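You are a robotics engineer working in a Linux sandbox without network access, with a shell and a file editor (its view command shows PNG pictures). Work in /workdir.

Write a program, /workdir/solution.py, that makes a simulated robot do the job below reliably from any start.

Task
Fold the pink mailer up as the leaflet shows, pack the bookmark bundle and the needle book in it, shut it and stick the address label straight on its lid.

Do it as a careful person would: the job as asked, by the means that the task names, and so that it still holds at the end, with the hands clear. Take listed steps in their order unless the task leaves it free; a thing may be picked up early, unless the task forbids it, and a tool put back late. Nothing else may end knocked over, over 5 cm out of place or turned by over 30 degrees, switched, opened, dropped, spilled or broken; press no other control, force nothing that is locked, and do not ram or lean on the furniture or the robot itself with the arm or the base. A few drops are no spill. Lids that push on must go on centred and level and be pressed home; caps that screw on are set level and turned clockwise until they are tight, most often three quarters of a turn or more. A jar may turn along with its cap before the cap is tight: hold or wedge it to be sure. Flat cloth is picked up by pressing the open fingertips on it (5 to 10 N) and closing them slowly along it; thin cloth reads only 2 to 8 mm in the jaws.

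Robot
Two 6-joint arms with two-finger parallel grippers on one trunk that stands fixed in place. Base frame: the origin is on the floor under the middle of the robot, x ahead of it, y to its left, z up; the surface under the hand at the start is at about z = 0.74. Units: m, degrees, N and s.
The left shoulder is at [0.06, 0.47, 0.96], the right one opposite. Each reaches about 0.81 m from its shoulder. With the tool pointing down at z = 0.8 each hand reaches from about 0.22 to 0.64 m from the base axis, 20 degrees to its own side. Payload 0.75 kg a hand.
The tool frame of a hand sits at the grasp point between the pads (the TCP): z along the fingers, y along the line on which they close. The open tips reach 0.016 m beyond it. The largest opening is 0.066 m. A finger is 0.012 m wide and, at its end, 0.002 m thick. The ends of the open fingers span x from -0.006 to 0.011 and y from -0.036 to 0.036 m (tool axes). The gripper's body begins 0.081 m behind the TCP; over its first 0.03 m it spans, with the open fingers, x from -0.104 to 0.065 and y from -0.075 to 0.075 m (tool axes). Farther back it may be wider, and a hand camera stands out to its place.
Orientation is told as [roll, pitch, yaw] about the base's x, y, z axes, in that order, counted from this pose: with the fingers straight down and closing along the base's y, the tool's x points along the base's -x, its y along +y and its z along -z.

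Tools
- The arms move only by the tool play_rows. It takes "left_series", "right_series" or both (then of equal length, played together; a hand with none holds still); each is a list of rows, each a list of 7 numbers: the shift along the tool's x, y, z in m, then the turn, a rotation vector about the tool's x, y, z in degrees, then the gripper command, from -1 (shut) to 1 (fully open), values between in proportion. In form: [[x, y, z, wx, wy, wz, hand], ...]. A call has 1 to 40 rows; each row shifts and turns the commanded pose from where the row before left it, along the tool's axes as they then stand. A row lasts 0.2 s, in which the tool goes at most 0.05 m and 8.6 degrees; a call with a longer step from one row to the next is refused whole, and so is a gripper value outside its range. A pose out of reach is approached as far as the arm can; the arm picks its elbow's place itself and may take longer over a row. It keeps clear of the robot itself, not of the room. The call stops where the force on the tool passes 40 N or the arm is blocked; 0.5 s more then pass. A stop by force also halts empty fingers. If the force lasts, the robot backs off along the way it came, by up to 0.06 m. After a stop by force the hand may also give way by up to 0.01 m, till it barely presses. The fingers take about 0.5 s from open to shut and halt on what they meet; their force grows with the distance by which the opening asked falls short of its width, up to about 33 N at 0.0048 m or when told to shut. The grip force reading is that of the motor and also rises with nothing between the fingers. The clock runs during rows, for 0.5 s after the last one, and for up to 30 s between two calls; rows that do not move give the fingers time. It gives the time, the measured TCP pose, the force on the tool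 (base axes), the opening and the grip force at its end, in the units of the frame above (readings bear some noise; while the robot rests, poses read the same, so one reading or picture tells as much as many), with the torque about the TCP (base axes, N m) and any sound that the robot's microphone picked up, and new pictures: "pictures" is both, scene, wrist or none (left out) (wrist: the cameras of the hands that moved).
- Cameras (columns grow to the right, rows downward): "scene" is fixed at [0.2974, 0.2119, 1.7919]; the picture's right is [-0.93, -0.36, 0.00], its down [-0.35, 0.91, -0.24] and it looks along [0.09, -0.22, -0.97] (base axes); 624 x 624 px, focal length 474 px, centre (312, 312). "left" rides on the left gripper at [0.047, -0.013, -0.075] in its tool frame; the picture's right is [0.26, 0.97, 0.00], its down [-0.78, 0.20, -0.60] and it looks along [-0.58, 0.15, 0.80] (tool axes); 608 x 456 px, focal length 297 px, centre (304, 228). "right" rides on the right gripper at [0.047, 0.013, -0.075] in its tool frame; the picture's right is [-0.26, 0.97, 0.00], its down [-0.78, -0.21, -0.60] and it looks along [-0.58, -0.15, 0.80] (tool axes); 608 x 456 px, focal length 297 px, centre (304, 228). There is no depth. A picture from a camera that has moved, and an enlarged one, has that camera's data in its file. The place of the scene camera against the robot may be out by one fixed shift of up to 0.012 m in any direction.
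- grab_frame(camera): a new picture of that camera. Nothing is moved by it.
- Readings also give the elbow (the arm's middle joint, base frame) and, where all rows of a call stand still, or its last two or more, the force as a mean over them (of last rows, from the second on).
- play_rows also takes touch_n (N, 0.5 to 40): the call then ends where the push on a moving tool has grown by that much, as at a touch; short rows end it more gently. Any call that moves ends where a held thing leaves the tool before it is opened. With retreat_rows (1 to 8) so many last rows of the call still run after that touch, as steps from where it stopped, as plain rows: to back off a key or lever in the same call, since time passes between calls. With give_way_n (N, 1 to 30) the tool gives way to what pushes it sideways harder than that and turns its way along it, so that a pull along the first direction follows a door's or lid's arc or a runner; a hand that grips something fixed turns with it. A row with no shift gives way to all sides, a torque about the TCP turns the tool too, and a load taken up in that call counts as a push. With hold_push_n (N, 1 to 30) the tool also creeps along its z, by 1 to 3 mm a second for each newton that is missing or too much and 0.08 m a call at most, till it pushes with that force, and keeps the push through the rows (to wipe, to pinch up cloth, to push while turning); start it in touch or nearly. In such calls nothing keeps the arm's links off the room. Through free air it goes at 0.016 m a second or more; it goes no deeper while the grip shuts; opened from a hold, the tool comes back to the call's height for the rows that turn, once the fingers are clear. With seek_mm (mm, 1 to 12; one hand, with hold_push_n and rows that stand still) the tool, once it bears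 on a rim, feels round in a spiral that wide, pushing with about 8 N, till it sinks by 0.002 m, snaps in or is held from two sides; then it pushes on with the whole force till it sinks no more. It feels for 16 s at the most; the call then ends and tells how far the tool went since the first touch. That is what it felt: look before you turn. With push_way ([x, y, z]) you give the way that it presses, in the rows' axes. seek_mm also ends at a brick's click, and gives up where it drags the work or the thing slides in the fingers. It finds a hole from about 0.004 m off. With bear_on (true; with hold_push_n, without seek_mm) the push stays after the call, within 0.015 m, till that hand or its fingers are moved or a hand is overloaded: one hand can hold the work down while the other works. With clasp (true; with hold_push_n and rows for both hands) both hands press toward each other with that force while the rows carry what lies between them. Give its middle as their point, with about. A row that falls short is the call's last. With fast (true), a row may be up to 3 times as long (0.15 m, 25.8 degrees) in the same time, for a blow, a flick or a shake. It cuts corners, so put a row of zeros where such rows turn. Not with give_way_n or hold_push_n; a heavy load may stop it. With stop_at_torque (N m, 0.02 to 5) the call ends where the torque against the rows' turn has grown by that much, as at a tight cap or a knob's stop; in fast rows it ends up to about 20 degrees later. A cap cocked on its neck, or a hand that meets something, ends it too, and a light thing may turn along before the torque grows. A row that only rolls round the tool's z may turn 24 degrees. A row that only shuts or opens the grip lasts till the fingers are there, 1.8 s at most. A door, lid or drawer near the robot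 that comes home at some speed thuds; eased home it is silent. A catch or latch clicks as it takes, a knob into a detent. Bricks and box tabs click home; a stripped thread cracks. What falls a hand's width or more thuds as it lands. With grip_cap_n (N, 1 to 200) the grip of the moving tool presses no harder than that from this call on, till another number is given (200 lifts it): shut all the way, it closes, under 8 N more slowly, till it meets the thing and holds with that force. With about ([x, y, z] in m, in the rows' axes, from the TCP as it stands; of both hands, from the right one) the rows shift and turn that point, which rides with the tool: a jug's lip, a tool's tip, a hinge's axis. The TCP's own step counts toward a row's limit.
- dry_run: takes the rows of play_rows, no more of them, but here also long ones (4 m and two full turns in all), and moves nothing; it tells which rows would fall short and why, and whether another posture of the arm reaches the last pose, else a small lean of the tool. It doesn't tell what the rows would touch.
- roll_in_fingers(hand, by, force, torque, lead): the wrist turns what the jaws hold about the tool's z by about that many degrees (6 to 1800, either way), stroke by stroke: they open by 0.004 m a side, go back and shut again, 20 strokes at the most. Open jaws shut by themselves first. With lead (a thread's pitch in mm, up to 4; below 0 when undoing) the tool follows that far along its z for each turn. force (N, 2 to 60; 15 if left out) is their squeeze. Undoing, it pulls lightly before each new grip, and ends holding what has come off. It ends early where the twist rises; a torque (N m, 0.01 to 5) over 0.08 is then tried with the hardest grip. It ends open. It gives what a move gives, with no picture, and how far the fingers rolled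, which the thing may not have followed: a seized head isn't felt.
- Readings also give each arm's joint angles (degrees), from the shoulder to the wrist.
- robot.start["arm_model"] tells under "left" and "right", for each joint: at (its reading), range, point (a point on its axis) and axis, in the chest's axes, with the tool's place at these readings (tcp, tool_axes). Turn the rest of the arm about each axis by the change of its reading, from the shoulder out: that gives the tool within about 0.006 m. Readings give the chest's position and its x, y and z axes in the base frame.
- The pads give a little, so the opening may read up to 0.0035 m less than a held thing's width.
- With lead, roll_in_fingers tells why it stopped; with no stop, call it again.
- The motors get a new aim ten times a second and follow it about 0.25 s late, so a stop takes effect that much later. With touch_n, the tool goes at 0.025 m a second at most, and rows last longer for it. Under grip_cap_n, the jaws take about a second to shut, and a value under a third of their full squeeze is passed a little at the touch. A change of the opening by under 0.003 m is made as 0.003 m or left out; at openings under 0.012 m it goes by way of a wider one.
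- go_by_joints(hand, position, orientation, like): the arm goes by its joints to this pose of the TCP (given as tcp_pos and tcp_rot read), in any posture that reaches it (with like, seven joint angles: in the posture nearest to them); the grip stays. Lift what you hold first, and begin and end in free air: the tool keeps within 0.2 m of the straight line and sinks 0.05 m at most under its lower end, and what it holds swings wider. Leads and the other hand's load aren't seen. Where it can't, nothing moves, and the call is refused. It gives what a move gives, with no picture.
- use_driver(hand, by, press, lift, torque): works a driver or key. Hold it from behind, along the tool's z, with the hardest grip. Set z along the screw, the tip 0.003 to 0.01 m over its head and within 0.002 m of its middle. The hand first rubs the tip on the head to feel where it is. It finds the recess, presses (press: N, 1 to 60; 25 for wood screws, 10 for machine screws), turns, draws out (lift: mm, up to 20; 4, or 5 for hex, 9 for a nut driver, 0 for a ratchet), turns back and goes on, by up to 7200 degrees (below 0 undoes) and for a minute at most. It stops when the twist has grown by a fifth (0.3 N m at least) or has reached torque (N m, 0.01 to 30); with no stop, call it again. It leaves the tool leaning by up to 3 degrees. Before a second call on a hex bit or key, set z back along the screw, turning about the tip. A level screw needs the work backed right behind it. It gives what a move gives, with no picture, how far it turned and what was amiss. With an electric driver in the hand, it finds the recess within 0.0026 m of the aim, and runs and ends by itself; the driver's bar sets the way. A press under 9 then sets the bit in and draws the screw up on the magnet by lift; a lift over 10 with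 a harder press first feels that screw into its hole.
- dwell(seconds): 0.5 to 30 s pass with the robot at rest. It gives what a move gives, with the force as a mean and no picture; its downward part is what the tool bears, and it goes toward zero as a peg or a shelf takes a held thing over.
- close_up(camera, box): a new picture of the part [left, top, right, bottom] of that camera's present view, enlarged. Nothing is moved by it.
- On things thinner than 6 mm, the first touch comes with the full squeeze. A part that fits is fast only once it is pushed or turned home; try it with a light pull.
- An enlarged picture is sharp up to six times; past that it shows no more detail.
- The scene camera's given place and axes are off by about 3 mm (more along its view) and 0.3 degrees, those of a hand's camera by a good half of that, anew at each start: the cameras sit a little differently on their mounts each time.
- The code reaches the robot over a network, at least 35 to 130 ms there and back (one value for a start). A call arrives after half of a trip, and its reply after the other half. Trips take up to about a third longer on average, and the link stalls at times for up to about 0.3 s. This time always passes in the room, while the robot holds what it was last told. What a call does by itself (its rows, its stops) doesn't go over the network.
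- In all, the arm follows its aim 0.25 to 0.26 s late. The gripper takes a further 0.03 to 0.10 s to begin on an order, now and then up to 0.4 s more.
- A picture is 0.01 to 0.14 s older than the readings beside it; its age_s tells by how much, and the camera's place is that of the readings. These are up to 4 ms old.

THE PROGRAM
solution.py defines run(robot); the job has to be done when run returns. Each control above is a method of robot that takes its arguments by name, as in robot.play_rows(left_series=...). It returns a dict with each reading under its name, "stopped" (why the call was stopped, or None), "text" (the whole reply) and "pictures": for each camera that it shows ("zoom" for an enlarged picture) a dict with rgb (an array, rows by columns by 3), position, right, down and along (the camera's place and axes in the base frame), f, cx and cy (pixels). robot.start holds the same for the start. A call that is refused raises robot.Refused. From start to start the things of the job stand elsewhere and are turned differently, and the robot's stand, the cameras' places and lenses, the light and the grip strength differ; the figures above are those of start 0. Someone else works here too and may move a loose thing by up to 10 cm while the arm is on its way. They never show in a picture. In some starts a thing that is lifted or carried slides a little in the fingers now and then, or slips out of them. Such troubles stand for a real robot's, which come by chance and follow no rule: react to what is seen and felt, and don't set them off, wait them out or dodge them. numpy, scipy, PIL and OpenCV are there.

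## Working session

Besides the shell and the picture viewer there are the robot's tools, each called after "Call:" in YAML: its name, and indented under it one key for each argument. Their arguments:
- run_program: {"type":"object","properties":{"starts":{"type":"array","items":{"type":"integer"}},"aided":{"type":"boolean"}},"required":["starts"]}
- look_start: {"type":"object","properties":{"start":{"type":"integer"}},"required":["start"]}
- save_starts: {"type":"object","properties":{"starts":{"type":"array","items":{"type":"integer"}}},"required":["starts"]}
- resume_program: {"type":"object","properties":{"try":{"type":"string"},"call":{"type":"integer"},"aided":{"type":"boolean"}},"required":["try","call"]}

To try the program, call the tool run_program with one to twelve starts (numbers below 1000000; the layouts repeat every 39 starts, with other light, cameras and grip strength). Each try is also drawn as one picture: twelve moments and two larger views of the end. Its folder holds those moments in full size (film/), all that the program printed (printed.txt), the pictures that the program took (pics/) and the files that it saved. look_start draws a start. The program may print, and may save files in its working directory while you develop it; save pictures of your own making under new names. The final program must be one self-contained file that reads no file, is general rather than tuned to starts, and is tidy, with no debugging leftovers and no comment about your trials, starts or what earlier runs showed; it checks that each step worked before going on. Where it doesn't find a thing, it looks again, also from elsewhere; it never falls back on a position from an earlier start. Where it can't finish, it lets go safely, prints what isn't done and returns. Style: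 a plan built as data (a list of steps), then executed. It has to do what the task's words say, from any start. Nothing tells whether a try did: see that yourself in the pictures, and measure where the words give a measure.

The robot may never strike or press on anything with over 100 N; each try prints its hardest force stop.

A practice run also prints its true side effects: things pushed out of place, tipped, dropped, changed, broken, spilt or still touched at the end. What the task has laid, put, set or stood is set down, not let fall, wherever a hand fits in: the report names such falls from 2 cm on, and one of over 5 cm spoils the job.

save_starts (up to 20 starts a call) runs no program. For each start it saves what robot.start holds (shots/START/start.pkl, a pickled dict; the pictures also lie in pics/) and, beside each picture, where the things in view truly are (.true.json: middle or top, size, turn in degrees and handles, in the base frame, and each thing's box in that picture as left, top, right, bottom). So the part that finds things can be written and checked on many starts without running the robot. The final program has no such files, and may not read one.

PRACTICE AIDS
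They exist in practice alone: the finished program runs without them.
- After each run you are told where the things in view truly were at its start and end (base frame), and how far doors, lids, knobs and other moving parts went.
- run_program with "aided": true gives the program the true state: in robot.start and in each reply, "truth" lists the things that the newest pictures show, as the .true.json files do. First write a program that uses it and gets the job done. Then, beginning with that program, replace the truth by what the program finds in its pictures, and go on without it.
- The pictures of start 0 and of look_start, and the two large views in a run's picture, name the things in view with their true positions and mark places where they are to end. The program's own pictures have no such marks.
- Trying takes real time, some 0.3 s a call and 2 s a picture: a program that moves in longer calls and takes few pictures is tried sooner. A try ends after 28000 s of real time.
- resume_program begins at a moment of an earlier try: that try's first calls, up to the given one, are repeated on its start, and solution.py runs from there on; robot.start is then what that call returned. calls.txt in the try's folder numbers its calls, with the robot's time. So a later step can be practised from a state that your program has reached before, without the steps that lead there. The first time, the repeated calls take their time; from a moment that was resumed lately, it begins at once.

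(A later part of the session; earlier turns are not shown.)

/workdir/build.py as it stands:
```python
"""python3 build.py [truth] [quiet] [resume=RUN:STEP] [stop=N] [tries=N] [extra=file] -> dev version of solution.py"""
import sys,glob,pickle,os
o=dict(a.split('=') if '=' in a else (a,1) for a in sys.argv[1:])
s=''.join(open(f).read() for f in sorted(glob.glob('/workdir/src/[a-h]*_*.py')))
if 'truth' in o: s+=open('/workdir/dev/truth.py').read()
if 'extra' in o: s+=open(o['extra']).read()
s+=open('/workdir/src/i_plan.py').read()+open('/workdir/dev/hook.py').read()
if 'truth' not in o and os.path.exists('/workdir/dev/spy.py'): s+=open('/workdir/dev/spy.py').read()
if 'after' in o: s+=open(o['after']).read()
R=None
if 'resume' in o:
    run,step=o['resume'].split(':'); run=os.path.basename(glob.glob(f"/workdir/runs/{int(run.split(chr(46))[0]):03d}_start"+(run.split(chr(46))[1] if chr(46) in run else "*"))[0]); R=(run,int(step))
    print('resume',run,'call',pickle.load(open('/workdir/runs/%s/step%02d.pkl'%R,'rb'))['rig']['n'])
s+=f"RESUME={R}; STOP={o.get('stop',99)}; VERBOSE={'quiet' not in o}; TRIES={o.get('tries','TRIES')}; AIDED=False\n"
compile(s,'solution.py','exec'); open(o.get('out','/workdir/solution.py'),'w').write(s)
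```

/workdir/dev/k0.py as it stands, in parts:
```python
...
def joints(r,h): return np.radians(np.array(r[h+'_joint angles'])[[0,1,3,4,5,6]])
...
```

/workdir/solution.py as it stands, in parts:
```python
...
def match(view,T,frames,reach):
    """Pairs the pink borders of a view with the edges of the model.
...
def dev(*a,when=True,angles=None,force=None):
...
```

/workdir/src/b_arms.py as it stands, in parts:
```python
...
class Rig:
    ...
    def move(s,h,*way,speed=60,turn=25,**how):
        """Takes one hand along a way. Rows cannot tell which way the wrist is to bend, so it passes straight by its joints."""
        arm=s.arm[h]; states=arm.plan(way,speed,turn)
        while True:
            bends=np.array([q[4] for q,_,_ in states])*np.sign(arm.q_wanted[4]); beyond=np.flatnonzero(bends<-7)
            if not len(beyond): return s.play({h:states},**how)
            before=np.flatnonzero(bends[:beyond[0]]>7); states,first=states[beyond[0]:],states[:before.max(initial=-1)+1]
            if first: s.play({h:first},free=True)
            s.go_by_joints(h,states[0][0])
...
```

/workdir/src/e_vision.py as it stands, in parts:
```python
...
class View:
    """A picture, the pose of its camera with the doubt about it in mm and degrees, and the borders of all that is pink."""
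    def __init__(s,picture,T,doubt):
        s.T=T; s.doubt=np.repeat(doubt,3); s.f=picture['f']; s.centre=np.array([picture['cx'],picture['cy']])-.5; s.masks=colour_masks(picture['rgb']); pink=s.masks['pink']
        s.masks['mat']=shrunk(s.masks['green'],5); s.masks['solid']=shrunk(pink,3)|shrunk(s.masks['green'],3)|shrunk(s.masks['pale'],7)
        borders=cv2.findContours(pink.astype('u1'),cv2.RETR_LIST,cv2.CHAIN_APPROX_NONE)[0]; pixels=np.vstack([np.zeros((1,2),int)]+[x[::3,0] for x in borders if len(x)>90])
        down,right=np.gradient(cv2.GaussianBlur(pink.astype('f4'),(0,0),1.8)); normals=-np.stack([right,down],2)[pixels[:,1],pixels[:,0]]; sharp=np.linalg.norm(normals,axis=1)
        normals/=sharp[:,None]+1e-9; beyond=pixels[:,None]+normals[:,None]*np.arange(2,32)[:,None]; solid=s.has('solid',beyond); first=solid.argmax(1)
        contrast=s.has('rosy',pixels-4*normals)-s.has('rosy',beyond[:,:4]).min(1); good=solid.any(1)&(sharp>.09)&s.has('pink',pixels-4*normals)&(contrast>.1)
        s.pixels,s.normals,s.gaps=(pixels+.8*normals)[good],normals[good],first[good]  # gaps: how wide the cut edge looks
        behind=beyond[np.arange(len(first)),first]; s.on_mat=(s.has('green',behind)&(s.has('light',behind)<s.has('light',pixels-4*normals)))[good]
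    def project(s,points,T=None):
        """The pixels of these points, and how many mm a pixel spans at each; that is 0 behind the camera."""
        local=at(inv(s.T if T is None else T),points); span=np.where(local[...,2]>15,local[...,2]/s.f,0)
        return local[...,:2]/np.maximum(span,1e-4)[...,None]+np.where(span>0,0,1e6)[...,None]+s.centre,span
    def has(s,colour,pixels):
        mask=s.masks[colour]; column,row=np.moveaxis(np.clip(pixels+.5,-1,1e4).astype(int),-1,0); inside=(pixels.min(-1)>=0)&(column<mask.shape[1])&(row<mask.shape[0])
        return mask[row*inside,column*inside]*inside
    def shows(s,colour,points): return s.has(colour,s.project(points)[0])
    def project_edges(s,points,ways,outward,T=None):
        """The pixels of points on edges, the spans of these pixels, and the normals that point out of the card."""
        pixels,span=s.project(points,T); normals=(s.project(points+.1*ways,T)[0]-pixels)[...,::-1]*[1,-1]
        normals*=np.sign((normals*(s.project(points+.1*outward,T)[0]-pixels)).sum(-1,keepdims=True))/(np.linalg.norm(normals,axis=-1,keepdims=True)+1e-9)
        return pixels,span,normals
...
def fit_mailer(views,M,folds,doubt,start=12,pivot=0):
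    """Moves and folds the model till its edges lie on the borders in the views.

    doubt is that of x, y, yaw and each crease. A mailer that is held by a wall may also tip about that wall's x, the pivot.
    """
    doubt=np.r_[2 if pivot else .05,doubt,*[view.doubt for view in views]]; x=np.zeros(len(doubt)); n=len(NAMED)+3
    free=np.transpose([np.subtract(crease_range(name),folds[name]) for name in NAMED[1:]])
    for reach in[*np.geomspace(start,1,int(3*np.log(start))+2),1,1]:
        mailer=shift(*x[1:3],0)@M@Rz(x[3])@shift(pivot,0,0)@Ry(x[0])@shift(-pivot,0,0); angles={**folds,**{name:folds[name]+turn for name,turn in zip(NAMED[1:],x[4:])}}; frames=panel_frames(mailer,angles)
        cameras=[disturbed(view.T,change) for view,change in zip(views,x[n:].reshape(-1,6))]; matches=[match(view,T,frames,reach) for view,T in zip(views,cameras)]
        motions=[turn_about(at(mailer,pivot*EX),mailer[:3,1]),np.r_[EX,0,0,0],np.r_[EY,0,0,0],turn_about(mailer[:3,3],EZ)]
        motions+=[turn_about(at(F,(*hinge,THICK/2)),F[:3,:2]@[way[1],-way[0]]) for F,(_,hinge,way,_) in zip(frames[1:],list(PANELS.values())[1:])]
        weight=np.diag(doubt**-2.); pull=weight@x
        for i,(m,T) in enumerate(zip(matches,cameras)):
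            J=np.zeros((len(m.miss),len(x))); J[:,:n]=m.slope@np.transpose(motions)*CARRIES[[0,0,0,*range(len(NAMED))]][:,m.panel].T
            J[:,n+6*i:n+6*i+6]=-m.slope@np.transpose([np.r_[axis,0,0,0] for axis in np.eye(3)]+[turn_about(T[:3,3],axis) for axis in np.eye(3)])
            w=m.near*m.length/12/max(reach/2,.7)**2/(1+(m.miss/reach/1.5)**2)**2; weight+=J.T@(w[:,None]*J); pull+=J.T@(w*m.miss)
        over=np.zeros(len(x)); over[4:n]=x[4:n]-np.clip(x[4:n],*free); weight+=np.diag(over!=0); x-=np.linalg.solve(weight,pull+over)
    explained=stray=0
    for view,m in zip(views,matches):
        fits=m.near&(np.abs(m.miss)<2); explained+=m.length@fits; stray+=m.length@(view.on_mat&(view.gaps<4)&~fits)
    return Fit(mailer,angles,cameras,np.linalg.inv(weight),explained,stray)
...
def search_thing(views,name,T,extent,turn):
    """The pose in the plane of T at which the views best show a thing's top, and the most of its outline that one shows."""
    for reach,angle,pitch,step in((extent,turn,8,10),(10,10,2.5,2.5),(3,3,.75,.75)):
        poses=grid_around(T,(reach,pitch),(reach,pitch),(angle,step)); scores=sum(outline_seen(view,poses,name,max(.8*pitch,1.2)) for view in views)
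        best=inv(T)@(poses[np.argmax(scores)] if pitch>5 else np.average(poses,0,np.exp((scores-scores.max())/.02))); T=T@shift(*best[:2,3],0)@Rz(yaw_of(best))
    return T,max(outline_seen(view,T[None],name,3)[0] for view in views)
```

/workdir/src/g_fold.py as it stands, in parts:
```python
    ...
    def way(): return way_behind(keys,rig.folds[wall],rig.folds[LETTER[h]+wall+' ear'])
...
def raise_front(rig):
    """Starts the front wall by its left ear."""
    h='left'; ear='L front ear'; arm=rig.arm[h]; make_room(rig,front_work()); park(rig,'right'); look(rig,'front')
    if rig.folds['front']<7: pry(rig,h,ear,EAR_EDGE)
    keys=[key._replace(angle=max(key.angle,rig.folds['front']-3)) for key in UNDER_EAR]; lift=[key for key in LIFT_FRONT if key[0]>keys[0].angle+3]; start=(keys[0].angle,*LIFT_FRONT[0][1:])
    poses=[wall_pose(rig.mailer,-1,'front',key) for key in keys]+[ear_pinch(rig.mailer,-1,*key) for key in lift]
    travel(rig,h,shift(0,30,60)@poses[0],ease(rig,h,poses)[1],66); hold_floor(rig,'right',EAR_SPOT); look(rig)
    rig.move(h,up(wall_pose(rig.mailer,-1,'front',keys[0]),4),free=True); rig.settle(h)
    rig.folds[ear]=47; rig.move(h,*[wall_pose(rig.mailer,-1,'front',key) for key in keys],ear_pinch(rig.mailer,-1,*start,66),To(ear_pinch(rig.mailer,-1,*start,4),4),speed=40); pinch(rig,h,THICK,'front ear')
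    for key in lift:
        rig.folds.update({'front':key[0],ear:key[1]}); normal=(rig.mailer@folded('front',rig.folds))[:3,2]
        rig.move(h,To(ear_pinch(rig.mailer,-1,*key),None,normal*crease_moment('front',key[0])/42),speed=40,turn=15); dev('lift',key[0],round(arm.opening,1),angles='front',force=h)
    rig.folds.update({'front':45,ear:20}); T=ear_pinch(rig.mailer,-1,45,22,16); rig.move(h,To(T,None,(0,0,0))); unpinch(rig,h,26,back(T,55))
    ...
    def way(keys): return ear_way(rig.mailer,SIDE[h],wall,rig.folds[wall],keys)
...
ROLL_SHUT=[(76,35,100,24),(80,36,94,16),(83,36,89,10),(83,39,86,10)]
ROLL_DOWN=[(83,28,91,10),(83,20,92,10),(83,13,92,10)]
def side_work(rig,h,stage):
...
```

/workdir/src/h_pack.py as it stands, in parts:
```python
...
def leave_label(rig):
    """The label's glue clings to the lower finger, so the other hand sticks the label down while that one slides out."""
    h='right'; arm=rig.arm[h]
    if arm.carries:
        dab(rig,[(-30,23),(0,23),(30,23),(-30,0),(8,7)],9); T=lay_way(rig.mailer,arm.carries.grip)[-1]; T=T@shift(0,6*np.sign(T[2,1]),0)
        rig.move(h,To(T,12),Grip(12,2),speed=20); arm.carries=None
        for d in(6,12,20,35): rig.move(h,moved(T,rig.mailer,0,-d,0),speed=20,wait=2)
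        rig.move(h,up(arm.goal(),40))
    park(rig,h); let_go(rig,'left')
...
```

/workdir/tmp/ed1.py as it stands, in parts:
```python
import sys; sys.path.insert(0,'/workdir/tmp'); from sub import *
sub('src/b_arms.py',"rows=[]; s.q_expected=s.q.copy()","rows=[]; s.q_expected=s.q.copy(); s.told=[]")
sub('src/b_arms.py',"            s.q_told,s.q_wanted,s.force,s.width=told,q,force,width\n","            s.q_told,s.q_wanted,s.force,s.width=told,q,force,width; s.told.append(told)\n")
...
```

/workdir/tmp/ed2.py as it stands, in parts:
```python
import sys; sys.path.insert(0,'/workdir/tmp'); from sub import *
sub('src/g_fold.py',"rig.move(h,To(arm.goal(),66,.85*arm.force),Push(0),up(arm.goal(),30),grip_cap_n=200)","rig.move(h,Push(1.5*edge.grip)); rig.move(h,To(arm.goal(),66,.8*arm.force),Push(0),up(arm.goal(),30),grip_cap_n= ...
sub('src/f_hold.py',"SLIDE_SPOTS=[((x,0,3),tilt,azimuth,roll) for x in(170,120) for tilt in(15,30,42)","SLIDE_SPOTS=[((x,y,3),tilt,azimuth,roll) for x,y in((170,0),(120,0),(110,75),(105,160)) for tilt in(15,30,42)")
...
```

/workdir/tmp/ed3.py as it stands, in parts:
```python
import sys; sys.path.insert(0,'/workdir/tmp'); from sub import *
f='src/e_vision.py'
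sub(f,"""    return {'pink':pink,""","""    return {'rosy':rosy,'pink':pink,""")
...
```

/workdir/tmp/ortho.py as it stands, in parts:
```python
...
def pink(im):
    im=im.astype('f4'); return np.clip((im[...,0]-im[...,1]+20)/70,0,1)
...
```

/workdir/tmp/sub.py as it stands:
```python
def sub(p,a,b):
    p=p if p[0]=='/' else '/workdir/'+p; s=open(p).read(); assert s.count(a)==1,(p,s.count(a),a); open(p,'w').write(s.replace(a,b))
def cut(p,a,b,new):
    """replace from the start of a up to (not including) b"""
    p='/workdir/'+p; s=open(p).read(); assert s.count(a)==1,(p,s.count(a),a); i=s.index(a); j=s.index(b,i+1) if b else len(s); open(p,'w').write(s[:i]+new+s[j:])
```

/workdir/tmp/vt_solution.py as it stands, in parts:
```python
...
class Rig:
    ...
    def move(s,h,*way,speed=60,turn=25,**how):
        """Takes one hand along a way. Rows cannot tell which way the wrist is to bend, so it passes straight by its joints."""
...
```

```bash
cd /workdir && cat > final.py <<'EOF'
"""python3 final.py [out] -> the tidy, self-contained solution.py from src/"""
import ast,glob,io,re,sys,tokenize
W=120
src=''.join(open(f).read() for f in sorted(glob.glob('/workdir/src/[a-i]*_*.py')))
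lines=src.split('\n')
full,trail={},{}
for t in tokenize.generate_tokens(io.StringIO(src).readline):
    if t.type==tokenize.COMMENT: (trail if lines[t.start[0]-1][:t.start[1]].strip() else full)[t.start[0]]=t.string
tree=ast.parse(src)
def is_dev(n): return isinstance(n,ast.Expr) and isinstance(n.value,ast.Call) and getattr(n.value.func,'id','')=='dev'
class Strip(ast.NodeTransformer):
    def generic_visit(s,n):
        super().generic_visit(n)
        for f in('body','orelse'):
            b=getattr(n,f,None)
            if isinstance(b,list): setattr(n,f,[x for x in b if not is_dev(x) and not(isinstance(x,(ast.For,ast.If)) and not x.body)])
        return n
tree=Strip().visit(tree)
for c in tree.body:
    if isinstance(c,ast.ClassDef):
        for n in ast.walk(c):
            if isinstance(n,ast.Name) and n.id=='s': n.id='self'
            if isinstance(n,ast.arg) and n.arg=='s': n.arg='self'
# names that are only unpacked become _
def functions(n): return [x for x in ast.walk(n) if isinstance(x,ast.FunctionDef)]
for f in functions(tree):
    read={n.id for n in ast.walk(f) if isinstance(n,ast.Name) and isinstance(n.ctx,ast.Load)}
    for n in ast.walk(f):
        if isinstance(n,ast.Assign) and isinstance(n.targets[0],ast.Tuple):
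            for e in n.targets[0].elts:
                if isinstance(e,ast.Name) and e.id not in read and e.id!='_': e.id='_'
    for n in ast.walk(f):
        if isinstance(n,ast.Name) and isinstance(n.ctx,ast.Store) and n.id not in read and n.id!='_': print('unused',f.name,n.id)
    for a in f.args.args:
        if a.arg not in read and a.arg!='self': print('unused argument',f.name,a.arg)
read={n.id for n in ast.walk(tree) if isinstance(n,ast.Name) and isinstance(n.ctx,ast.Load)}|{n.attr for n in ast.walk(tree) if isinstance(n,ast.Attribute) and isinstance(n.ctx,ast.Load)}
for n in ast.walk(tree):
    names=[n.name] if isinstance(n,(ast.FunctionDef,ast.ClassDef)) else [a.asname or a.name for a in n.names] if isinstance(n,(ast.Import,ast.ImportFrom)) else [n.attr] if isinstance(n,ast.Attribute) else []
    if n in tree.body and isinstance(n,ast.Assign): names=[x.id for x in ast.walk(n.targets[0]) if isinstance(x,ast.Name)]
    for name in names:
        if name not in read and name not in('run','__init__'): print('unused top',name)
class U(ast._Unparser):
    def visit_Constant(s,n):
        if type(n.value) is float:
            t=ast.get_source_segment(src_ref,n) if False else lines[n.lineno-1].encode()[n.col_offset:n.end_col_offset].decode()
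            s.write(('0' if t[0]=='.' else '')+t+('0' if t[-1]=='.' else ''))
        else: super().visit_Constant(n)
    def visit_Call(s,n):
        if len(n.args)==1 and isinstance(n.args[0],ast.GeneratorExp) and not n.keywords:
            s.set_precedence(ast._Precedence.ATOM,n.func); s.traverse(n.func); s.traverse(n.args[0])
        else: super().visit_Call(n)
    def visit_BoolOp(s,n):
        op=s.boolops[n.op.__class__.__name__]; p=s.boolop_precedence[op]
        def one(v): s.set_precedence(ast._Precedence.NOT,v); s.traverse(v)
        with s.require_parens(p,n): s.interleave(lambda:s.write(f' {op} '),one,n.values)
    def visit_BinOp(s,n):
        if isinstance(n.op,ast.Pow) and isinstance(n.right,ast.UnaryOp):
            with s.require_parens(ast._Precedence.POWER,n): s.set_precedence(ast._Precedence.AWAIT,n.left); s.traverse(n.left); s.write(' ** '); s.traverse(n.right)
        else: super().visit_BinOp(n)
def ex(n,bare=False):
    t=U().visit(n)
    return t[1:-1] if bare and isinstance(n,ast.Tuple) and len(n.elts)>1 else t
def tokens(text):
    """(start, end, string, depth) with f-strings as single tokens"""
    out=[]; d=0; f=0
    for t in tokenize.generate_tokens(io.StringIO(text).readline):
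        if t.type==tokenize.FSTRING_START: f+=1; a=t.start[1] if f==1 else a; continue
        if t.type==tokenize.FSTRING_END:
            f-=1
            if not f: out.append((a,t.end[1],'"f"',d))
            continue
        if f or not t.string.strip(): continue
        if t.string in')]}': d-=1
        out.append((t.start[1],t.end[1],t.string,d))
        if t.string in'([{': d+=1
    return out
def top_split(text):
    """the pieces of a bracket's content at its weakest delimiter, and that delimiter"""
    ts=[t for t in tokens(text) if t[3]==0]; lam=False; free=[]; infor=False
    for i,t in enumerate(ts):
        if t[2]=='lambda': lam=True
        if t[2]=='for': infor=True
        if t[2]=='in': infor=False
        if not((lam or infor) and t[2]==','): free.append((i,t))
        if t[2]==':': lam=False
    def binary(i): return i>0 and(ts[i-1][2] in')]}' or re.match(r'[\w"\']',ts[i-1][2]) and ts[i-1][2] not in('in','if','else','for','and','or','not','return'))
    has_for=[t[0] for _,t in free if t[2]=='for']
    for kind in(('for',),(',',),('if','else'),('or',),('and',),('<','>','<=','>=','==','!='),('|',),('&',),('+','-'),('*','/','@')):
        if kind==(',',): cuts=[t[1] for _,t in free if t[2]==',']
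        elif kind==('for',): cuts=[t[0] for _,t in free if has_for and(t[2]=='for' or t[2]=='if' and t[0]>has_for[0])]
        else: cuts=[t[0] for i,t in free if t[2] in kind and binary(i)]
        if cuts: return [x for x in(text[a:b].strip() for a,b in zip([0]+cuts,cuts+[len(text)])) if x],kind[0]
    return [text],None
def fit(text,ind): return len(ind+text)<=W
def body(text,ind):
    if fit(text,ind): return [ind+text]
    parts,kind=top_split(text)
    if not kind: return wrap(text,ind)
    out=[]; pack=kind==',' and max(map(len,parts))<50
    for p in parts:
        if pack and out and len(out[-1]+' '+p)<=W: out[-1]+=' '+p
        else: out+=body(p,ind) if kind!=',' and len(top_split(p)[0])>2 else wrap(p,ind)
    return out
def wrap(text,ind):
    if fit(text,ind): return [ind+text]
    ts=[t for t in tokens(text) if t[3]==0 and t[2] in'()[]{}']; pairs=[(a[1],b[0]) for a,b in zip(ts[::2],ts[1::2]) if b[0]>a[1]]; options=[]
    for a,b in pairs:
        if fit(text[:a],ind) and fit(text[b:],ind): options.append((b-a,[ind+text[:a]]+body(text[a:b],ind+'    ')+[ind+text[b:]]))
    if options: return max(options)[1]
    parts,kind=top_split(text)
    if kind and len(parts)>1: return [l for p in parts for l in wrap(p,ind)] if False else [ind+text]
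    return [ind+text]
def line(head,value,tail,ind):
    """a statement whose value may be put in parentheses"""
    if fit(head+value+tail,ind): return [ind+head+value+tail]
    kind=top_split(value)[1]; plain=wrap(head+value+tail,ind)
    if not kind and all(len(l)<=W for l in plain): return plain
    paren=[ind+head+'(']+body(value,ind+'    ')+[ind+')'+tail]
    return plain if all(len(l)<=W for l in plain) and len(plain)<len(paren) and kind not in(',','or','and','if') else paren
def doc(text,ind):
    t=(ind+'"""'+text+'"""').split('\n'); return t
def block(stmts,ind,top=False):
    out=[]; prev=None
    for i,n in enumerate(stmts):
        notes=[full.pop(k) for k in sorted(full) if k<n.lineno]; big=isinstance(n,(ast.FunctionDef,ast.ClassDef)); was=isinstance(prev,(ast.FunctionDef,ast.ClassDef))
        gap=0 if prev is None else(2 if top else 1) if big or was else 0
        if top and i==1 or top and isinstance(prev,(ast.Import,ast.ImportFrom)) and getattr(prev,'module','')=='collections': gap=1
        if top and notes: gap=2 if notes[0].startswith('##') else max(gap,1)
        out+=['']*gap
        for c in notes:
            if c.startswith('##'): out+=['# '+'-'*(W-2),'# '+c[3:],'# '+'-'*(W-2)]+['']*(2 if big else 1)
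            else: out.append(ind+c)
        own=statement(n,ind); last=i+1==len(stmts) or stmts[i+1].lineno>n.end_lineno
        if last and not hasattr(n,'body') and n.end_lineno in trail:
            c=trail.pop(n.end_lineno)
            if len(own)==1 and len(own[0]+'  '+c)<=W: own[0]+='  '+c
            else: own.insert(0,ind+'# '+c[2].upper()+c[3:]+'.')
        out+=own; prev=n
    return out
def statement(n,ind):
    sub=ind+'    '
    if isinstance(n,ast.Expr) and isinstance(n.value,ast.Constant): return doc(n.value.value,ind)
    if isinstance(n,ast.FunctionDef): return wrap(f'def {n.name}({ex(n.args)}):',ind)+block(n.body,sub)
    if isinstance(n,ast.ClassDef): return [ind+f'class {n.name}'+(f'({ex(n.bases[0])})' if n.bases else '')+':']+block(n.body,sub)
    if isinstance(n,ast.If):
        out=line('if ',ex(n.test),':',ind)+block(n.body,sub)
        while len(n.orelse)==1 and isinstance(n.orelse[0],ast.If) and lines[n.orelse[0].lineno-1].lstrip().startswith('elif'): n=n.orelse[0]; out+=line('elif ',ex(n.test),':',ind)+block(n.body,sub)
        return out+([ind+'else:']+block(n.orelse,sub) if n.orelse else [])
    if isinstance(n,ast.For): return line(f'for {ex(n.target,1)} in ',ex(n.iter),':',ind)+block(n.body,sub)+([ind+'else:']+block(n.orelse,sub) if n.orelse else [])
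    if isinstance(n,ast.While): return line('while ',ex(n.test),':',ind)+block(n.body,sub)
    if isinstance(n,ast.Try):
        out=[ind+'try:']+block(n.body,sub)
        for h in n.handlers: out+=[ind+f'except {ex(h.type)}'+(f' as {h.name}' if h.name else '')+':']+block(h.body,sub)
        return out+([ind+'finally:']+block(n.finalbody,sub) if n.finalbody else [])
    if isinstance(n,ast.Assign): return line(''.join(ex(t,1)+' = ' for t in n.targets),ex(n.value,1),'',ind)
    if isinstance(n,ast.AugAssign): return line(f'{ex(n.target)} {U.binop[type(n.op).__name__]}= ',ex(n.value),'',ind)
    if isinstance(n,ast.Return) and n.value: return line('return ',ex(n.value,1),'',ind)
    if isinstance(n,ast.Expr) and isinstance(n.value,ast.Yield) and n.value.value: return line('yield ',ex(n.value.value,1),'',ind)
    return wrap(U().visit(n).strip(),ind)
text='\n'.join(block(tree.body,'',True))+'\n'
def same(t):
    for n in ast.walk(t):
        if isinstance(n,ast.Constant): n.kind=None
    return ast.dump(t)
assert same(ast.parse(text))==same(tree),'formatting changed the program'
assert not full and not trail,(full,trail)
assert 'dev(' not in text
for i,l in enumerate(text.split('\n')):
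    if len(l)>W: print('long',i+1,len(l),l.strip()[:60])
open(sys.argv[1] if sys.argv[1:] else '/workdir/solution.py','w').write(text); print(text.count('\n'),'lines')
EOF
sed -i '/^from scipy.ndimage import map_coordinates$/d' src/a_geom.py; grep -n map_coord src/* ; python3 final.py tmp/final_out.py
```

```text
unused raise_front arm
long 454 127 """Takes one hand along a way. Rows cannot tell which way th
long 835 123 """A picture, the pose of its camera with the doubt about it
long 1038 124 doubt is that of x, y, yaw and each crease. A mailer that is
long 1084 128 """The angle at which the card beyond a crease best meets th
long 1231 124 """The pose in the plane of T at which the views best show a
long 2091 121 """Rolls a side over the ears, squeezes the double wall shut
long 2562 121 """The label's glue clings to the lower finger, so the other
2667 lines
```

```bash
cd /workdir && sed -n '1,30p;255,300p;1040,1085p;1700,1760p;2088,2150p' tmp/final_out.py
```

```text
"""Folds the pink mailer, packs it, shuts it and sticks the address label on its lid.

Lengths are in mm, angles in degrees, forces in N; a pose is a 4 x 4 matrix. The mailer's frame lies on the table
under the middle of its base, with X to its right and Y toward its lid. The job is the list PLAN at the end.
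"""

import re
from collections import namedtuple

import cv2
import numpy as np
from scipy.optimize import least_squares
from scipy.spatial import cKDTree
from scipy.spatial.transform import Rotation


# ----------------------------------------------------------------------------------------------------------------------
# Poses
# ----------------------------------------------------------------------------------------------------------------------

EX, EY, EZ = np.eye(3)
DOWN = np.diag([-1.0, 1, -1])


def sind(a):
    return np.sin(np.radians(a))


def cosd(a):
    return np.cos(np.radians(a))
        self.carries = None
        self.held_width = 0
        self.told = []
        self.q_expected = None
        self.read(reply)
        self.width = self.opening
        self.resync()

    def read(self, reply):
        self.q = refine(self.h, read_pose(reply, self.h), read_joints(reply, self.h))
        self.opening = reply[self.h + '_opening'] * 1000

    def resync(self):
        self.q_told = self.q.copy()
        self.q_wanted = self.q.copy()
        self.force = np.zeros(3)

    def tip(self, q=None):
        return fk(self.h, (self.q if q is None else q) + self.offset) @ TIP

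    def goal(self):
        return self.tip(self.q_wanted)

    def lag(self):
        return (self.goal() - self.tip())[:3, 3]

    def correct(self, change):
        """Takes note that in this posture the hand is truly off by change."""
        q = self.q + self.offset
        self.offset = refine(self.h, change @ fk(self.h, q), q) - self.q

    def lacking(self, way):
        """The push along way that would take the fingertips to where they are wanted."""
        J = way @ jacobian(self.h, self.q + self.offset, self.tip()[:3, 3])[0]
        return way @ self.lag() / np.radians(J @ (J / STIFFNESS))

    def solve(self, T, near=None, bend=0):
        """The posture for a pose of the fingertips: with the wrist bent that way, or else next to near."""
        found = [q - self.offset for q in ik(self.h, T @ inv(TIP))]
        found = [q for q in found if np.all(q > LIMITS[:, 0] + 1.5) and np.all(q < LIMITS[:, 1] - 1.5)]
        if not found:
            raise OutOfReach(f'the {self.h} hand cannot reach {T[:3, 3].round()}')
        near = self.q_wanted if near is None else near
        return min(found, key=lambda q: -bend * q[4] if bend else np.abs(q - near).sum())

    def swing(self, start, end):
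    doubt = np.r_[2 if pivot else 0.05, doubt, *[view.doubt for view in views]]
    x = np.zeros(len(doubt))
    n = len(NAMED) + 3
    free = np.transpose([np.subtract(crease_range(name), folds[name]) for name in NAMED[1:]])
    for reach in [*np.geomspace(start, 1, int(3 * np.log(start)) + 2), 1, 1]:
        mailer = shift(*x[1:3], 0) @ M @ Rz(x[3]) @ shift(pivot, 0, 0) @ Ry(x[0]) @ shift(-pivot, 0, 0)
        angles = {**folds, **{name: folds[name] + turn for name, turn in zip(NAMED[1:], x[4:])}}
        frames = panel_frames(mailer, angles)
        cameras = [disturbed(view.T, change) for view, change in zip(views, x[n:].reshape(-1, 6))]
        matches = [match(view, T, frames, reach) for view, T in zip(views, cameras)]
        motions = [
            turn_about(at(mailer, pivot * EX), mailer[:3, 1]),
            np.r_[EX, 0, 0, 0],
            np.r_[EY, 0, 0, 0],
            turn_about(mailer[:3, 3], EZ)
        ]
        motions += [
            turn_about(at(F, (*hinge, THICK / 2)), F[:3, :2] @ [way[1], -way[0]])
            for F, (_, hinge, way, _) in zip(frames[1:], list(PANELS.values())[1:])
        ]
        weight = np.diag(doubt ** -2.0)
        pull = weight @ x
        for i, (m, T) in enumerate(zip(matches, cameras)):
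            J = np.zeros((len(m.miss), len(x)))
            J[:, :n] = m.slope @ np.transpose(motions) * CARRIES[[0, 0, 0, *range(len(NAMED))]][:, m.panel].T
            J[:, n + 6 * i:n + 6 * i + 6] = -m.slope @ np.transpose(
                [np.r_[axis, 0, 0, 0] for axis in np.eye(3)] + [turn_about(T[:3, 3], axis) for axis in np.eye(3)]
            )
            w = m.near * m.length / 12 / max(reach / 2, 0.7) ** 2 / (1 + (m.miss / reach / 1.5) ** 2) ** 2
            weight += J.T @ (w[:, None] * J)
            pull += J.T @ (w * m.miss)
        over = np.zeros(len(x))
        over[4:n] = x[4:n] - np.clip(x[4:n], *free)
        weight += np.diag(over != 0)
        x -= np.linalg.solve(weight, pull + over)
    explained = stray = 0
    for view, m in zip(views, matches):
        fits = m.near & (np.abs(m.miss) < 2)
        explained += m.length @ fits
        stray += m.length @ (view.on_mat & (view.gaps < 4) & ~fits)
    return Fit(mailer, angles, cameras, np.linalg.inv(weight), explained, stray)


def search_crease(views, M, folds, name, trust):
    """The angle at which the card beyond a crease best meets the borders that the rest leaves over, and avoids the bare mat."""
    number = NAMED.index(name)
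        approach(rig, h, pry_poses(rig.mailer, SIDE[h], edge, side), width, name, then=[up(place(roll, width), 14)])
        if rig.folds[name] >= 6:
            return
        rig.move(h, up(place(roll, width), 6), place(roll, width), Push(2.5 * edge.grip + 4), speed=20)
        arm.held_width = edge.span
        rig.move(h, To(place(roll, edge.span + 1), 0), Grip(0, 8), grip_cap_n=edge.grip)
        span = arm.opening
        if abs(span - edge.span) < 7:
            arm.q_wanted = arm.solve(place(roll, span))
            rig.folds[name] = edge.angle
            rig.move(h, place(edge.angle, span), turn=15, wait=2)
            rig.folds[name] = 4
        arm.held_width = 0
        rig.move(h, Push(1.5 * edge.grip))
        rig.move(h, To(arm.goal(), 66, 0.8 * arm.force), Push(0), up(arm.goal(), 30), grip_cap_n=200)
        look(rig, name, slack=3)
        if rig.folds[name] >= 6:
            return
    raise Trouble(f'the {name} does not come up')


Key = namedtuple('Key', 'angle x radius depth slope swing width')


def wall_pose(M, sg, wall, key):
    """The pad behind a long wall: its tip at x, radius from the crease and depth into the card."""
    out = EY if wall == 'back' else -EY
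    along = -cosd(key.slope) * (cosd(key.swing) * EX + sind(key.swing) * out) - sind(key.slope) * EZ
    return posed(
        M @ folded(wall, {wall: key.angle}),
        sg,
        key.x * EX + (51.5 + key.radius) * out + key.depth * EZ,
        along,
        EZ,
        out - 0.3 * EX,
        -key.width / 2
    )


def wall_keys(*rows):
    return [Key(*row) for row in rows]


def key_at(keys, angle):
    return Key(angle, *[np.interp(angle, [key.angle for key in keys], column) for column in list(zip(*keys))[1:]])


UNDER_WING = wall_keys((0, 135, 116, 2, 42, -12, 66), (0, 118, 116, 2, 42, -12, 66))
UNDER_EAR = wall_keys((0, 150, 26, 5, 42, -15, 66), (1, 124, 26, 4, 42, -15, 66), (0, 105, 42, 5, 44, -15, 66))
OVERFOLD = {
    'back': wall_keys(
        (2, 68, 110, 3, 36, -10, 66), (15, 68, 100, -3, 26, -4, 66), (30, 72, 82, 0, 12, 8, 66),
        (45, 72, 66, 0, 4, 20, 50), (60, 72, 53, 0, 0, 28, 20), (74, 72, 50, 0, 0, 25, 20), (88, 72, 50, 0, -2, 25, 20),
        (103, 72, 50, 0, -8, 25, 24), (119, 72, 50, 0, -16, 25, 28), (130, 72, 50, 0, -24, 20, 28),
        (141, 72, 50, 0, -34, 15, 28), (150, 72, 50, 0, -44, 10, 28), (157, 72, 50, 0, -49, 5, 28),
        (158, 72, 50, 0, -49, 5, 28)
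    ),
    'front': wall_keys(
        (45, 58, 52, 0, 10, 22, 50), (63, 52, 52, 0, 1, 30, 28), (77, 48, 52, 0, -4, 30, 28),
        (91, 48, 52, 0, -8, 30, 28), (105, 48, 52, 0, -15, 30, 29), (118, 48, 52, 0, -21, 30, 30),
        (131, 48, 52, 0, -27, 30, 31), (141, 48, 52, 0, -33, 30, 31), (146, 48, 52, 0, -37, 30, 31),


def roll_side(rig, h):
    """Rolls a side over the ears, squeezes the double wall shut and slides down it till the tab clicks into its slot."""
    side = LETTER[h]
    arm = rig.arm[h]
    steady(rig, h, *side_work(rig, h, 'roll'))

    def way(keys):
        return roll_way(rig.mailer, SIDE[h], keys)

    approach(rig, h, way(ROLL_UP + ROLL_IN + ROLL_DOWN), 66)
    rig.clicked = False
    rig.folds.update({side + 'outer': 90, side + 'top': 10, side + 'inner': 23})
    rig.move(h, *way(ROLL_UP), speed=50)
    rig.folds.update({side + 'top': 90, side + 'inner': 45, side + 'front ear': 90, side + 'back ear': 90})
    for to in way(ROLL_IN):
        rig.move(h, to, speed=30, turn=20)
    rig.folds[side + 'inner'] = 90
    arm.held_width = 9.6
    for to in way(ROLL_SHUT):
        rig.move(h, To(to.pose, 0), Grip(0), speed=10, turn=10, grip_cap_n=24)
        if arm.opening < 10.5:
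            break
    doubled = 7 < arm.opening < 12
    above, over, on_top = way([(84, 75, 90, 10), (85.5, 69, 90, 0), (85.5, 62, 90, 0)])
    for to in way(ROLL_DOWN):
        if rig.clicked or not doubled:
            break
        rig.move(h, to.pose, speed=15)
    unpinch(rig, h, 24, above.pose)
    if doubled:
        rig.move(h, over, Grip(0, 2))
        rig.move(h, on_top, Push(30), Grip(0, 2), Push(0), up(over.pose, 10), speed=15)
    else:
        rig.folds.update({side + 'outer': 52, side + 'top': 55, side + 'inner': 55})


def side_is_locked(rig, h):
    outer = LETTER[h] + 'outer'
    look(rig, outer)
    return rig.folds[outer] > 80


def turn_flap(rig, h, name, grip, angle, rest, seconds):
    """Pinches a flap of the lid and turns it by angle; grip gives the hand's pose for each angle of the flap."""
    start = rig.folds[name]
    turns = np.linspace(start, angle, 5)[1:]
    approach(rig, h, [back(grip(start), 55), *map(grip, [start, *turns])], 50, 'lid', name)
    start = rig.folds[name]
    rig.move(h, back(grip(start), 45), grip(start))
    pinch(rig, h, THICK, name)
    for rig.folds[name] in turns:
        rig.move(h, grip(rig.folds[name]), turn=20)
    rig.call('dwell', seconds=seconds)
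    rig.folds[name] = rest
    rig.move(h, grip((angle + rest) / 2), grip(rest + 2))
    unpinch(rig, h, 30, back(grip(rest + 2), 58))


def tuck_pose(M, folds, angle):
    return posed(
        M @ folded('tuck', dict(folds, tuck=angle)), 1, np.array([52, 233.9, THICK / 2]),
```

```bash
cd /workdir && cat > tmp/e1.py <<'EOF'
from sub import *
sub('src/b_arms.py','"""Takes one hand along a way. Rows cannot tell which way the wrist is to bend, so it passes straight by its joints."""','"""Takes one hand along a way. Rows cannot tell which way a wrist is to bend, so the joints take that part."""')
sub('src/e_vision.py','"""A picture, the pose of its camera with the doubt about it in mm and degrees, and the borders of all that is pink."""','"""A picture, the pose of its camera with the doubt about it, and the borders of all that is pink."""')
sub('src/e_vision.py',"doubt is that of x, y, yaw and each crease. A mailer that is held by a wall may also tip about that wall's x, the pivot.","doubt is that of x, y, yaw and each crease. A mailer that is held by a wall may also tip about it: pivot is its x.")
sub('src/e_vision.py','"""The angle at which the card beyond a crease best meets the borders that the rest leaves over, and avoids the bare mat."""','"""The angle at which the card beyond a crease best meets the borders left over, and avoids the bare mat."""')
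sub('src/e_vision.py','"""The pose in the plane of T at which the views best show a thing\'s top, and the most of its outline that one shows."""','"""The pose in the plane of T at which the views best show a thing\'s top, and how much of its outline is seen."""')
sub('src/g_fold.py','"""Rolls a side over the ears, squeezes the double wall shut and slides down it till the tab clicks into its slot."""','"""Rolls a side over the ears, squeezes the double wall shut and slides down it till its tab clicks home."""')
sub('src/h_pack.py','"""The label\'s glue clings to the lower finger, so the other hand sticks the label down while that one slides out."""','"""The glue clings to the lower finger, so the other hand sticks the label down while that one slides out."""')
sub('src/g_fold.py',"h='left'; ear='L front ear'; arm=rig.arm[h]; make_room","h='left'; ear='L front ear'; make_room")
sub('src/g_fold.py',"dev('lift',key[0],round(arm.opening,1)","dev('lift',key[0],round(rig.arm[h].opening,1)")
EOF
cd tmp && python3 e1.py && cd .. && python3 final.py tmp/final_out.py; for d in runs/080_*; do echo $d; awk '/== (8|12) /{p=1} /== (9|13) /{p=0} p' $d/log.txt | grep -E ' (shut|down|pressed|stop|TROUBLE|NOT|heard)' | cut -c1-110; done
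```

```text
2666 lines
runs/080_start1
449 649 shut 18.5 lag[-3  1  1] F[12  7  0]
450 651 shut 8.6 lag[-1  0  0] F[15 11  2]
451 652 down 8.4 False lag[-1  0 -9] F[8 6 9]
452 654 down 8.4 False lag[ -1  -1 -16] F[-22 -16  23]
453 655 heard: click
453 655 down 8.6 True lag[ -2  -2 -20] F[-8 -5 27]
456 663 pressed True
568 803 shut 13.4 lag[ 2  0 -3] F[-9  6  3]
569 805 shut 8.6 lag[ 1  0 -2] F[-11   7   1]
570 807 down 8.4 False lag[  2   0 -10] F[-3  2 13]
571 808 heard: click
571 808 down 8.6 True lag[  2  -1 -17] F[ 18 -15  26]
574 816 pressed True
runs/080_start10
373 567 shut 17.1 lag[-3 -1 -2] F[7 5 0]
374 569 shut 11.6 lag[-2 -1 -3] F[9 6 1]
375 570 shut 8.4 lag[-1 -2 -4] F[9 8 4]
376 572 down 8.4 False lag[ -1  -2 -11] F[-16 -15  19]
377 573 heard: click
377 573 down 8.7 True lag[ -2  -3 -18] F[-17 -15  25]
380 581 pressed True
481 718 shut 18.1 lag[ 3  0 -2] F[-21  12   0]
482 720 shut 10.8 lag[ 1  0 -3] F[-15   9   3]
483 721 shut 8.4 lag[ 0 -1 -4] F[-13   7   3]
484 723 down 8.4 False lag[  1  -1 -12] F[ 17 -11  16]
485 724 heard: click
485 724 down 8.7 True lag[  1  -3 -18] F[ 23 -15  23]
488 732 pressed True
runs/080_start15
430 624 shut 17.0 lag[-3 -1 -1] F[12  9 -1]
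431 626 shut 11.5 lag[-1 -1 -2] F[13 12  2]
432 628 shut 8.5 lag[ 0 -1 -3] F[10  9  3]
433 629 down 8.5 False lag[  0  -1 -10] F[-15 -13  15]
434 630 heard: click
434 630 down 8.9 True lag[  0  -3 -15] F[-17 -15  21]
437 638 pressed True
543 772 shut 18.1 lag[ 5  2 -2] F[-10   7   0]
544 774 shut 8.9 lag[ 1  1 -3] F[-9  5  0]
545 776 down 8.5 False lag[  2   0 -11] F[-3  2 11]
546 777 heard: click
546 777 down 9.2 True lag[  2  -2 -13] F[ 16 -13  20]
549 785 pressed True
runs/080_start28
388 561 shut 18.5 lag[-3 -2 -2] F[14 10  0]
389 563 shut 12.2 lag[-1 -2 -3] F[9 6 3]
390 564 shut 8.3 lag[ 0 -2 -3] F[9 8 3]
391 566 down 8.6 False lag[  0  -3 -10] F[-19 -16  18]
392 567 heard: click
392 567 down 8.9 True lag[  0  -4 -15] F[-18 -15  22]
395 575 pressed True
508 720 shut 10.6 lag[2 1 0] F[-7  3  0]
509 723 shut 8.9 lag[3 1 0] F[-16   8  -1]
510 724 down 8.6 False lag[ 3  1 -9] F[-10   5   8]
511 725 heard: click
511 725 down 8.9 True lag[  4   0 -15] F[ 20 -14  21]
514 733 pressed True
runs/080_start36
392 568 shut 15.9 lag[-3  0 -2] F[10 10  1]
393 570 shut 8.4 lag[-1  0 -3] F[7 7 3]
394 571 down 8.1 False lag[ -1  -1 -12] F[ 2  2 13]
395 572 heard: click
395 572 down 8.7 True lag[ -1  -2 -17] F[-17 -22  25]
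398 580 pressed True
519 730 shut 15.6 lag[ 2  1 -1] F[-15   5   1]
520 732 shut 8.4 lag[ 0  0 -3] F[-12   4   5]
521 733 down 8.1 False lag[  0   0 -11] F[-5  1 13]
522 734 down 8.4 False lag[  1  -1 -18] F[ 24 -10  26]
523 735 heard: click
523 735 down 8.7 True lag[  2  -1 -23] F[18 -8 32]
526 743 pressed True
runs/080_start46
388 587 shut 15.4 lag[-3  0 -1] F[9 7 0]
389 589 shut 8.4 lag[-1  0 -2] F[4 3 0]
390 591 down 8.1 False lag[ -1  -1 -10] F[ 6  5 10]
391 592 down 8.1 False lag[ -2  -3 -18] F[-20 -17  26]
392 593 down 8.4 False lag[ -2  -3 -23] F[-7 -7 31]
393 594 stop: stopped in row 2 (left hand): the force on the tool passed its limit at 40 N (the readings
393 594 TROUBLE a hand was stopped
506 756 shut 15.4 lag[ 3  1 -1] F[-14   6   0]
507 757 shut 8.4 lag[0 0 0] F[-9  3 -1]
508 759 down 8.1 False lag[ 1  0 -8] F[-1 -1 13]
509 761 stop: stopped in row 3 (right hand): the force on the tool passed its limit at 40 N (the reading
509 761 TROUBLE a hand was stopped
514 767 NOT DONE roll the right side in and lock it
543 802 shut 43.2 lag[ 15  -2 -17] F[-12   2  24]
544 804 shut 31.9 lag[ 11  -3 -19] F[-5  1 17]
545 806 shut 26.7 lag[ 10  -3 -20] F[-4  0 17]
546 808 shut 24.4 lag[  9  -3 -17] F[-8  2 13]
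550 811 NOT DONE roll the right side in and lock it
566 830 shut 48.1 lag[ 19   0 -13] F[-13   4  13]
567 832 shut 37.7 lag[ 13   1 -13] F[-13   3   8]
568 833 shut 30.7 lag[ 11   1 -15] F[-8  2 14]
569 835 shut 27.3 lag[  9   1 -12] F[-9  3  9]
573 838 NOT DONE roll the right side in and lock it
589 856 shut 49.3 lag[ 19  -2 -15] F[-12   3  14]
590 858 shut 40.3 lag[ 14   0 -13] F[-8  2  6]
591 860 shut 32.5 lag[ 11  -1 -15] F[ 0 -1  8]
592 861 shut 28.7 lag[  9  -1 -13] F[-5  1  5]
runs/080_start50
387 565 shut 16.5 lag[-4  1  1] F[3 0 0]
388 567 shut 8.7 lag[-2  1  0] F[18 12  0]
389 568 down 8.4 False lag[-2  1 -8] F[10  8  9]
390 569 heard: click
390 569 down 8.7 True lag[ -2   0 -14] F[-18 -16  18]
393 578 pressed True
505 718 shut 18.0 lag[ 5  1 -3] F[-13   6   1]
506 720 shut 11.6 lag[ 4  1 -5] F[-10   7   3]
507 722 shut 8.4 lag[ 2  1 -6] F[-9  5  4]
508 723 heard: click
508 723 down 8.7 True lag[  3   1 -12] F[ 12 -12  18]
511 731 pressed True
runs/080_start65
426 617 shut 17.6 lag[-4  1 -2] F[15 11  0]
427 619 shut 8.8 lag[-1 -1 -3] F[11 10  4]
428 621 down 8.4 False lag[ -1  -1 -12] F[ 4  3 14]
429 622 down 8.8 False lag[ -2  -2 -18] F[-20 -18  23]
430 623 heard: click
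430 623 down 9.0 True lag[ -2  -4 -23] F[-18 -16  30]
433 632 pressed True
553 776 shut 16.3 lag[ 5  0 -1] F[-20  11   0]
554 778 shut 8.6 lag[ 2  0 -2] F[-13   7   0]
555 780 down 8.4 False lag[  2  -1 -10] F[-5  4 11]
556 781 down 8.4 False lag[  3  -2 -17] F[ 21 -13  22]
557 782 heard: click
557 782 down 8.8 True lag[  4  -2 -23] F[ 15 -11  31]
560 790 pressed True
```

```bash
cd /workdir && cat > tmp/e2.py <<'EOF'
from sub import *
sub('src/g_fold.py',"ROLL_DOWN=[(83,28,91,10),(83,20,92,10),(83,13,92,10)]","ROLL_DOWN=[(83,30,92,10),(83,26,96,10),(83,25,99,10),(83,24,99,10),(83,22,99,10),(83,20,99,10)]\nDOWN_GRIPS=(24,24,24,20,17,14)")
sub('src/g_fold.py',"for to in way(ROLL_DOWN):\n        if rig.clicked or not doubled: break\n        rig.move(h,to.pose,speed=15); dev(","for to,grip in zip(way(ROLL_DOWN),DOWN_GRIPS):\n        if rig.clicked or not doubled: break\n        rig.move(h,to.pose,speed=15,wait=1,grip_cap_n=grip); dev(")
EOF
cd tmp && python3 e2.py && cd .. && python3 build.py resume=80.46:12 stop=13 tries=1
```

```text
resume 080_start46 call 490
```

Call:
resume_program:
  try: "080_start46"
  call: 490
  aided: true

```text
start 46: the program ran to its end; ended at 772 s after 40 calls; force stops 1, the hardest at 40 N; side effects: order box left side is still touched; order box left inner is still touched; picture: runs/081_start46/film.png
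truly, at the start (base frame, m): pink mailer middle [0.341, -0.089, 0.741], turned -82.0 degrees; bookmark bundle middle [0.414, 0.317, 0.753], turned 103.0 degrees; pink mailer inside top [0.345, -0.089, 0.743], turned -82.0 degrees; needle book middle [0.518, 0.337, 0.753], turned 97.0 degrees; address label middle [0.412, -0.387, 0.815], turned -97.0 degrees; pink mailer left inner wall middle [0.314, 0.094, 0.741], turned to -0.0 degrees (shut 90.0, open 0.0); pink mailer left wall top middle [0.319, 0.063, 0.741], turned to -0.0 degrees (shut 90.0, open 0.0); pink mailer left back ear middle [0.404, 0.031, 0.741], turned to 0.0 degrees (shut 90.0, open 0.0); white order tray middle [0.468, 0.327, 0.746], turned 101.0 degrees; pink mailer left outer wall middle [0.324, 0.03, 0.741], turned to -0.0 degrees (shut 90.0, open 0.0); pink mailer left lid wing middle [0.486, 0.034, 0.741], turned to 0.0 degrees (shut 90.0, open 0.0); pink mailer right outer wall middle [0.359, -0.208, 0.741], turned to -0.0 degrees (shut 90.0, open 0.0); pink mailer right front ear middle [0.278, -0.209, 0.741], turned to -0.0 degrees (shut 90.0, open 0.0); pink mailer front wall middle [0.261, -0.101, 0.741], turned to 0.0 degrees (shut 90.0, open 0.0); pink mailer left front ear middle [0.247, 0.008, 0.741], turned to -0.0 degrees (shut 90.0, open 0.0); pink mailer right wall top middle [0.363, -0.241, 0.741], turned to -0.0 degrees (shut 90.0, open 0.0)
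truly, at the end (base frame, m): pink mailer middle [0.366, -0.03, 0.743], turned -99.0 degrees; bookmark bundle middle [0.414, 0.317, 0.753], turned 103.0 degrees; pink mailer inside top [0.37, -0.03, 0.745], turned -99.0 degrees; needle book middle [0.518, 0.337, 0.753], turned 97.0 degrees; address label middle [0.412, -0.387, 0.815], turned -97.0 degrees; pink mailer left inner wall middle [0.38, 0.054, 0.772], turned to 92.2 degrees (shut 90.0, open 0.0); pink mailer left outer wall middle [0.381, 0.061, 0.771], turned to 89.6 degrees (shut 90.0, open 0.0); pink mailer left front ear middle [0.351, 0.062, 0.77], turned to 89.4 degrees (shut 90.0, open 0.0); pink mailer left wall top middle [0.38, 0.058, 0.801], turned to 88.3 degrees (shut 90.0, open 0.0); pink mailer right wall top middle [0.352, -0.115, 0.805], turned to 86.9 degrees (shut 90.0, open 0.0); pink mailer left back ear middle [0.409, 0.053, 0.77], turned to 89.4 degrees (shut 90.0, open 0.0); pink mailer right inner wall middle [0.353, -0.112, 0.776], turned to 92.3 degrees (shut 90.0, open 0.0); pink mailer right outer wall middle [0.352, -0.119, 0.775], turned to 89.5 degrees (shut 90.0, open 0.0); pink mailer right front ear middle [0.323, -0.111, 0.774], turned to 89.6 degrees (shut 90.0, open 0.0); pink mailer right back ear middle [0.381, -0.12, 0.774], turned to 89.6 degrees (shut 90.0, open 0.0); pink mailer right lid wing middle [0.428, -0.14, 0.848], turned to -0.1 degrees (shut 90.0, open 0.0)
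truly, parts that move: pink mailer left inner wall turns from 90 (shut) to 0 (open) degrees: -0 at the start, -0 to 116 on the way, 92.2 at the end; pink mailer left wall top turns from 90 (shut) to 0 (open) degrees: -0 at the start, -0.7 to 91 on the way, 88.3 at the end; pink mailer left back ear turns from 90 (shut) to 0 (open) degrees: 0 at the start, -56.1 to 158.1 on the way, 89.4 at the end; pink mailer left outer wall turns from 90 (shut) to 0 (open) degrees: -0 at the start, -4.8 to 91.5 on the way, 89.6 at the end; pink mailer left lid wing turns from 90 (shut) to 0 (open) degrees: 0 at the start, 0 to 31.2 on the way, 12.8 at the end; pink mailer right outer wall turns from 90 (shut) to 0 (open) degrees: -0 at the start, -7.2 to 90.6 on the way, 89.5 at the end; pink mailer right front ear turns from 90 (shut) to 0 (open) degrees: -0 at the start, -27.7 to 161 on the way, 89.6 at the end; pink mailer front wall turns from 90 (shut) to 0 (open) degrees: 0 at the start, 0 to 146.3 on the way, 89.2 at the end
calls 530 sim 772 real 49
```

```bash
cd /workdir && cat runs/081_start46/log.txt | cut -c1-150
```

```text
490 732 == 12 roll the right side in and lock it
493 732 look (-0.0,-0.2,0.1) err(-3.2,1.4,0.1) 1124/11
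498 741 look (-0.5,0.2,0.0) err(-2.8,1.8,0.1) 822/11
501 748 roll RO=91 RT=43 RI=28 lag[-4 -3  0] F[10 -6  6]
503 750 roll RO=91 RT=77 RI=24 lag[ 0 -3 -1] F[ 8 -3  6]
505 751 roll RO=91 RT=94 RI=24 lag[ 0 -3 -1] F[10 -5  4]
507 752 roll RO=88 RT=96 RI=31 lag[ 3 -2 -2] F[ 6 -3  4]
509 753 roll RO=88 RT=98 RI=42 lag[ 5 -1 -1] F[ 8 -4  4]
511 755 roll RO=89 RT=98 RI=51 lag[ 4 -1 -1] F[ 5 -4  5]
513 756 shut 17.1 RO=90 RT=86 RI=78 lag[ 3  0 -1] F[-9  4  0]
515 758 shut 8.7 RO=90 RT=70 RI=110 lag[ 1 -1 -2] F[-7  3 -1]
517 760 down 8.4 False RO=90 RT=69 RI=111 lag[ 1 -1 -8] F[-3  0 11]
519 761 down 9.0 False RO=90 RT=74 RI=106 lag[  1  -1 -11] F[ 20 -11  22]
521 762 down 9.9 False RO=90 RT=79 RI=101 lag[  1  -1 -12] F[ 20 -10  23]
522 764 heard: click
523 764 down 9.9 True RO=90 RT=80 RI=101 lag[  1  -1 -13] F[ 7 -5 27]
527 772 pressed True RO=90 RT=87 RI=92
530 772 look (-1.9,0.6,0.2) err(-3.5,1.7,-0.6) 827/16 RO=91/90(e90,s1)
530 772 == end
```

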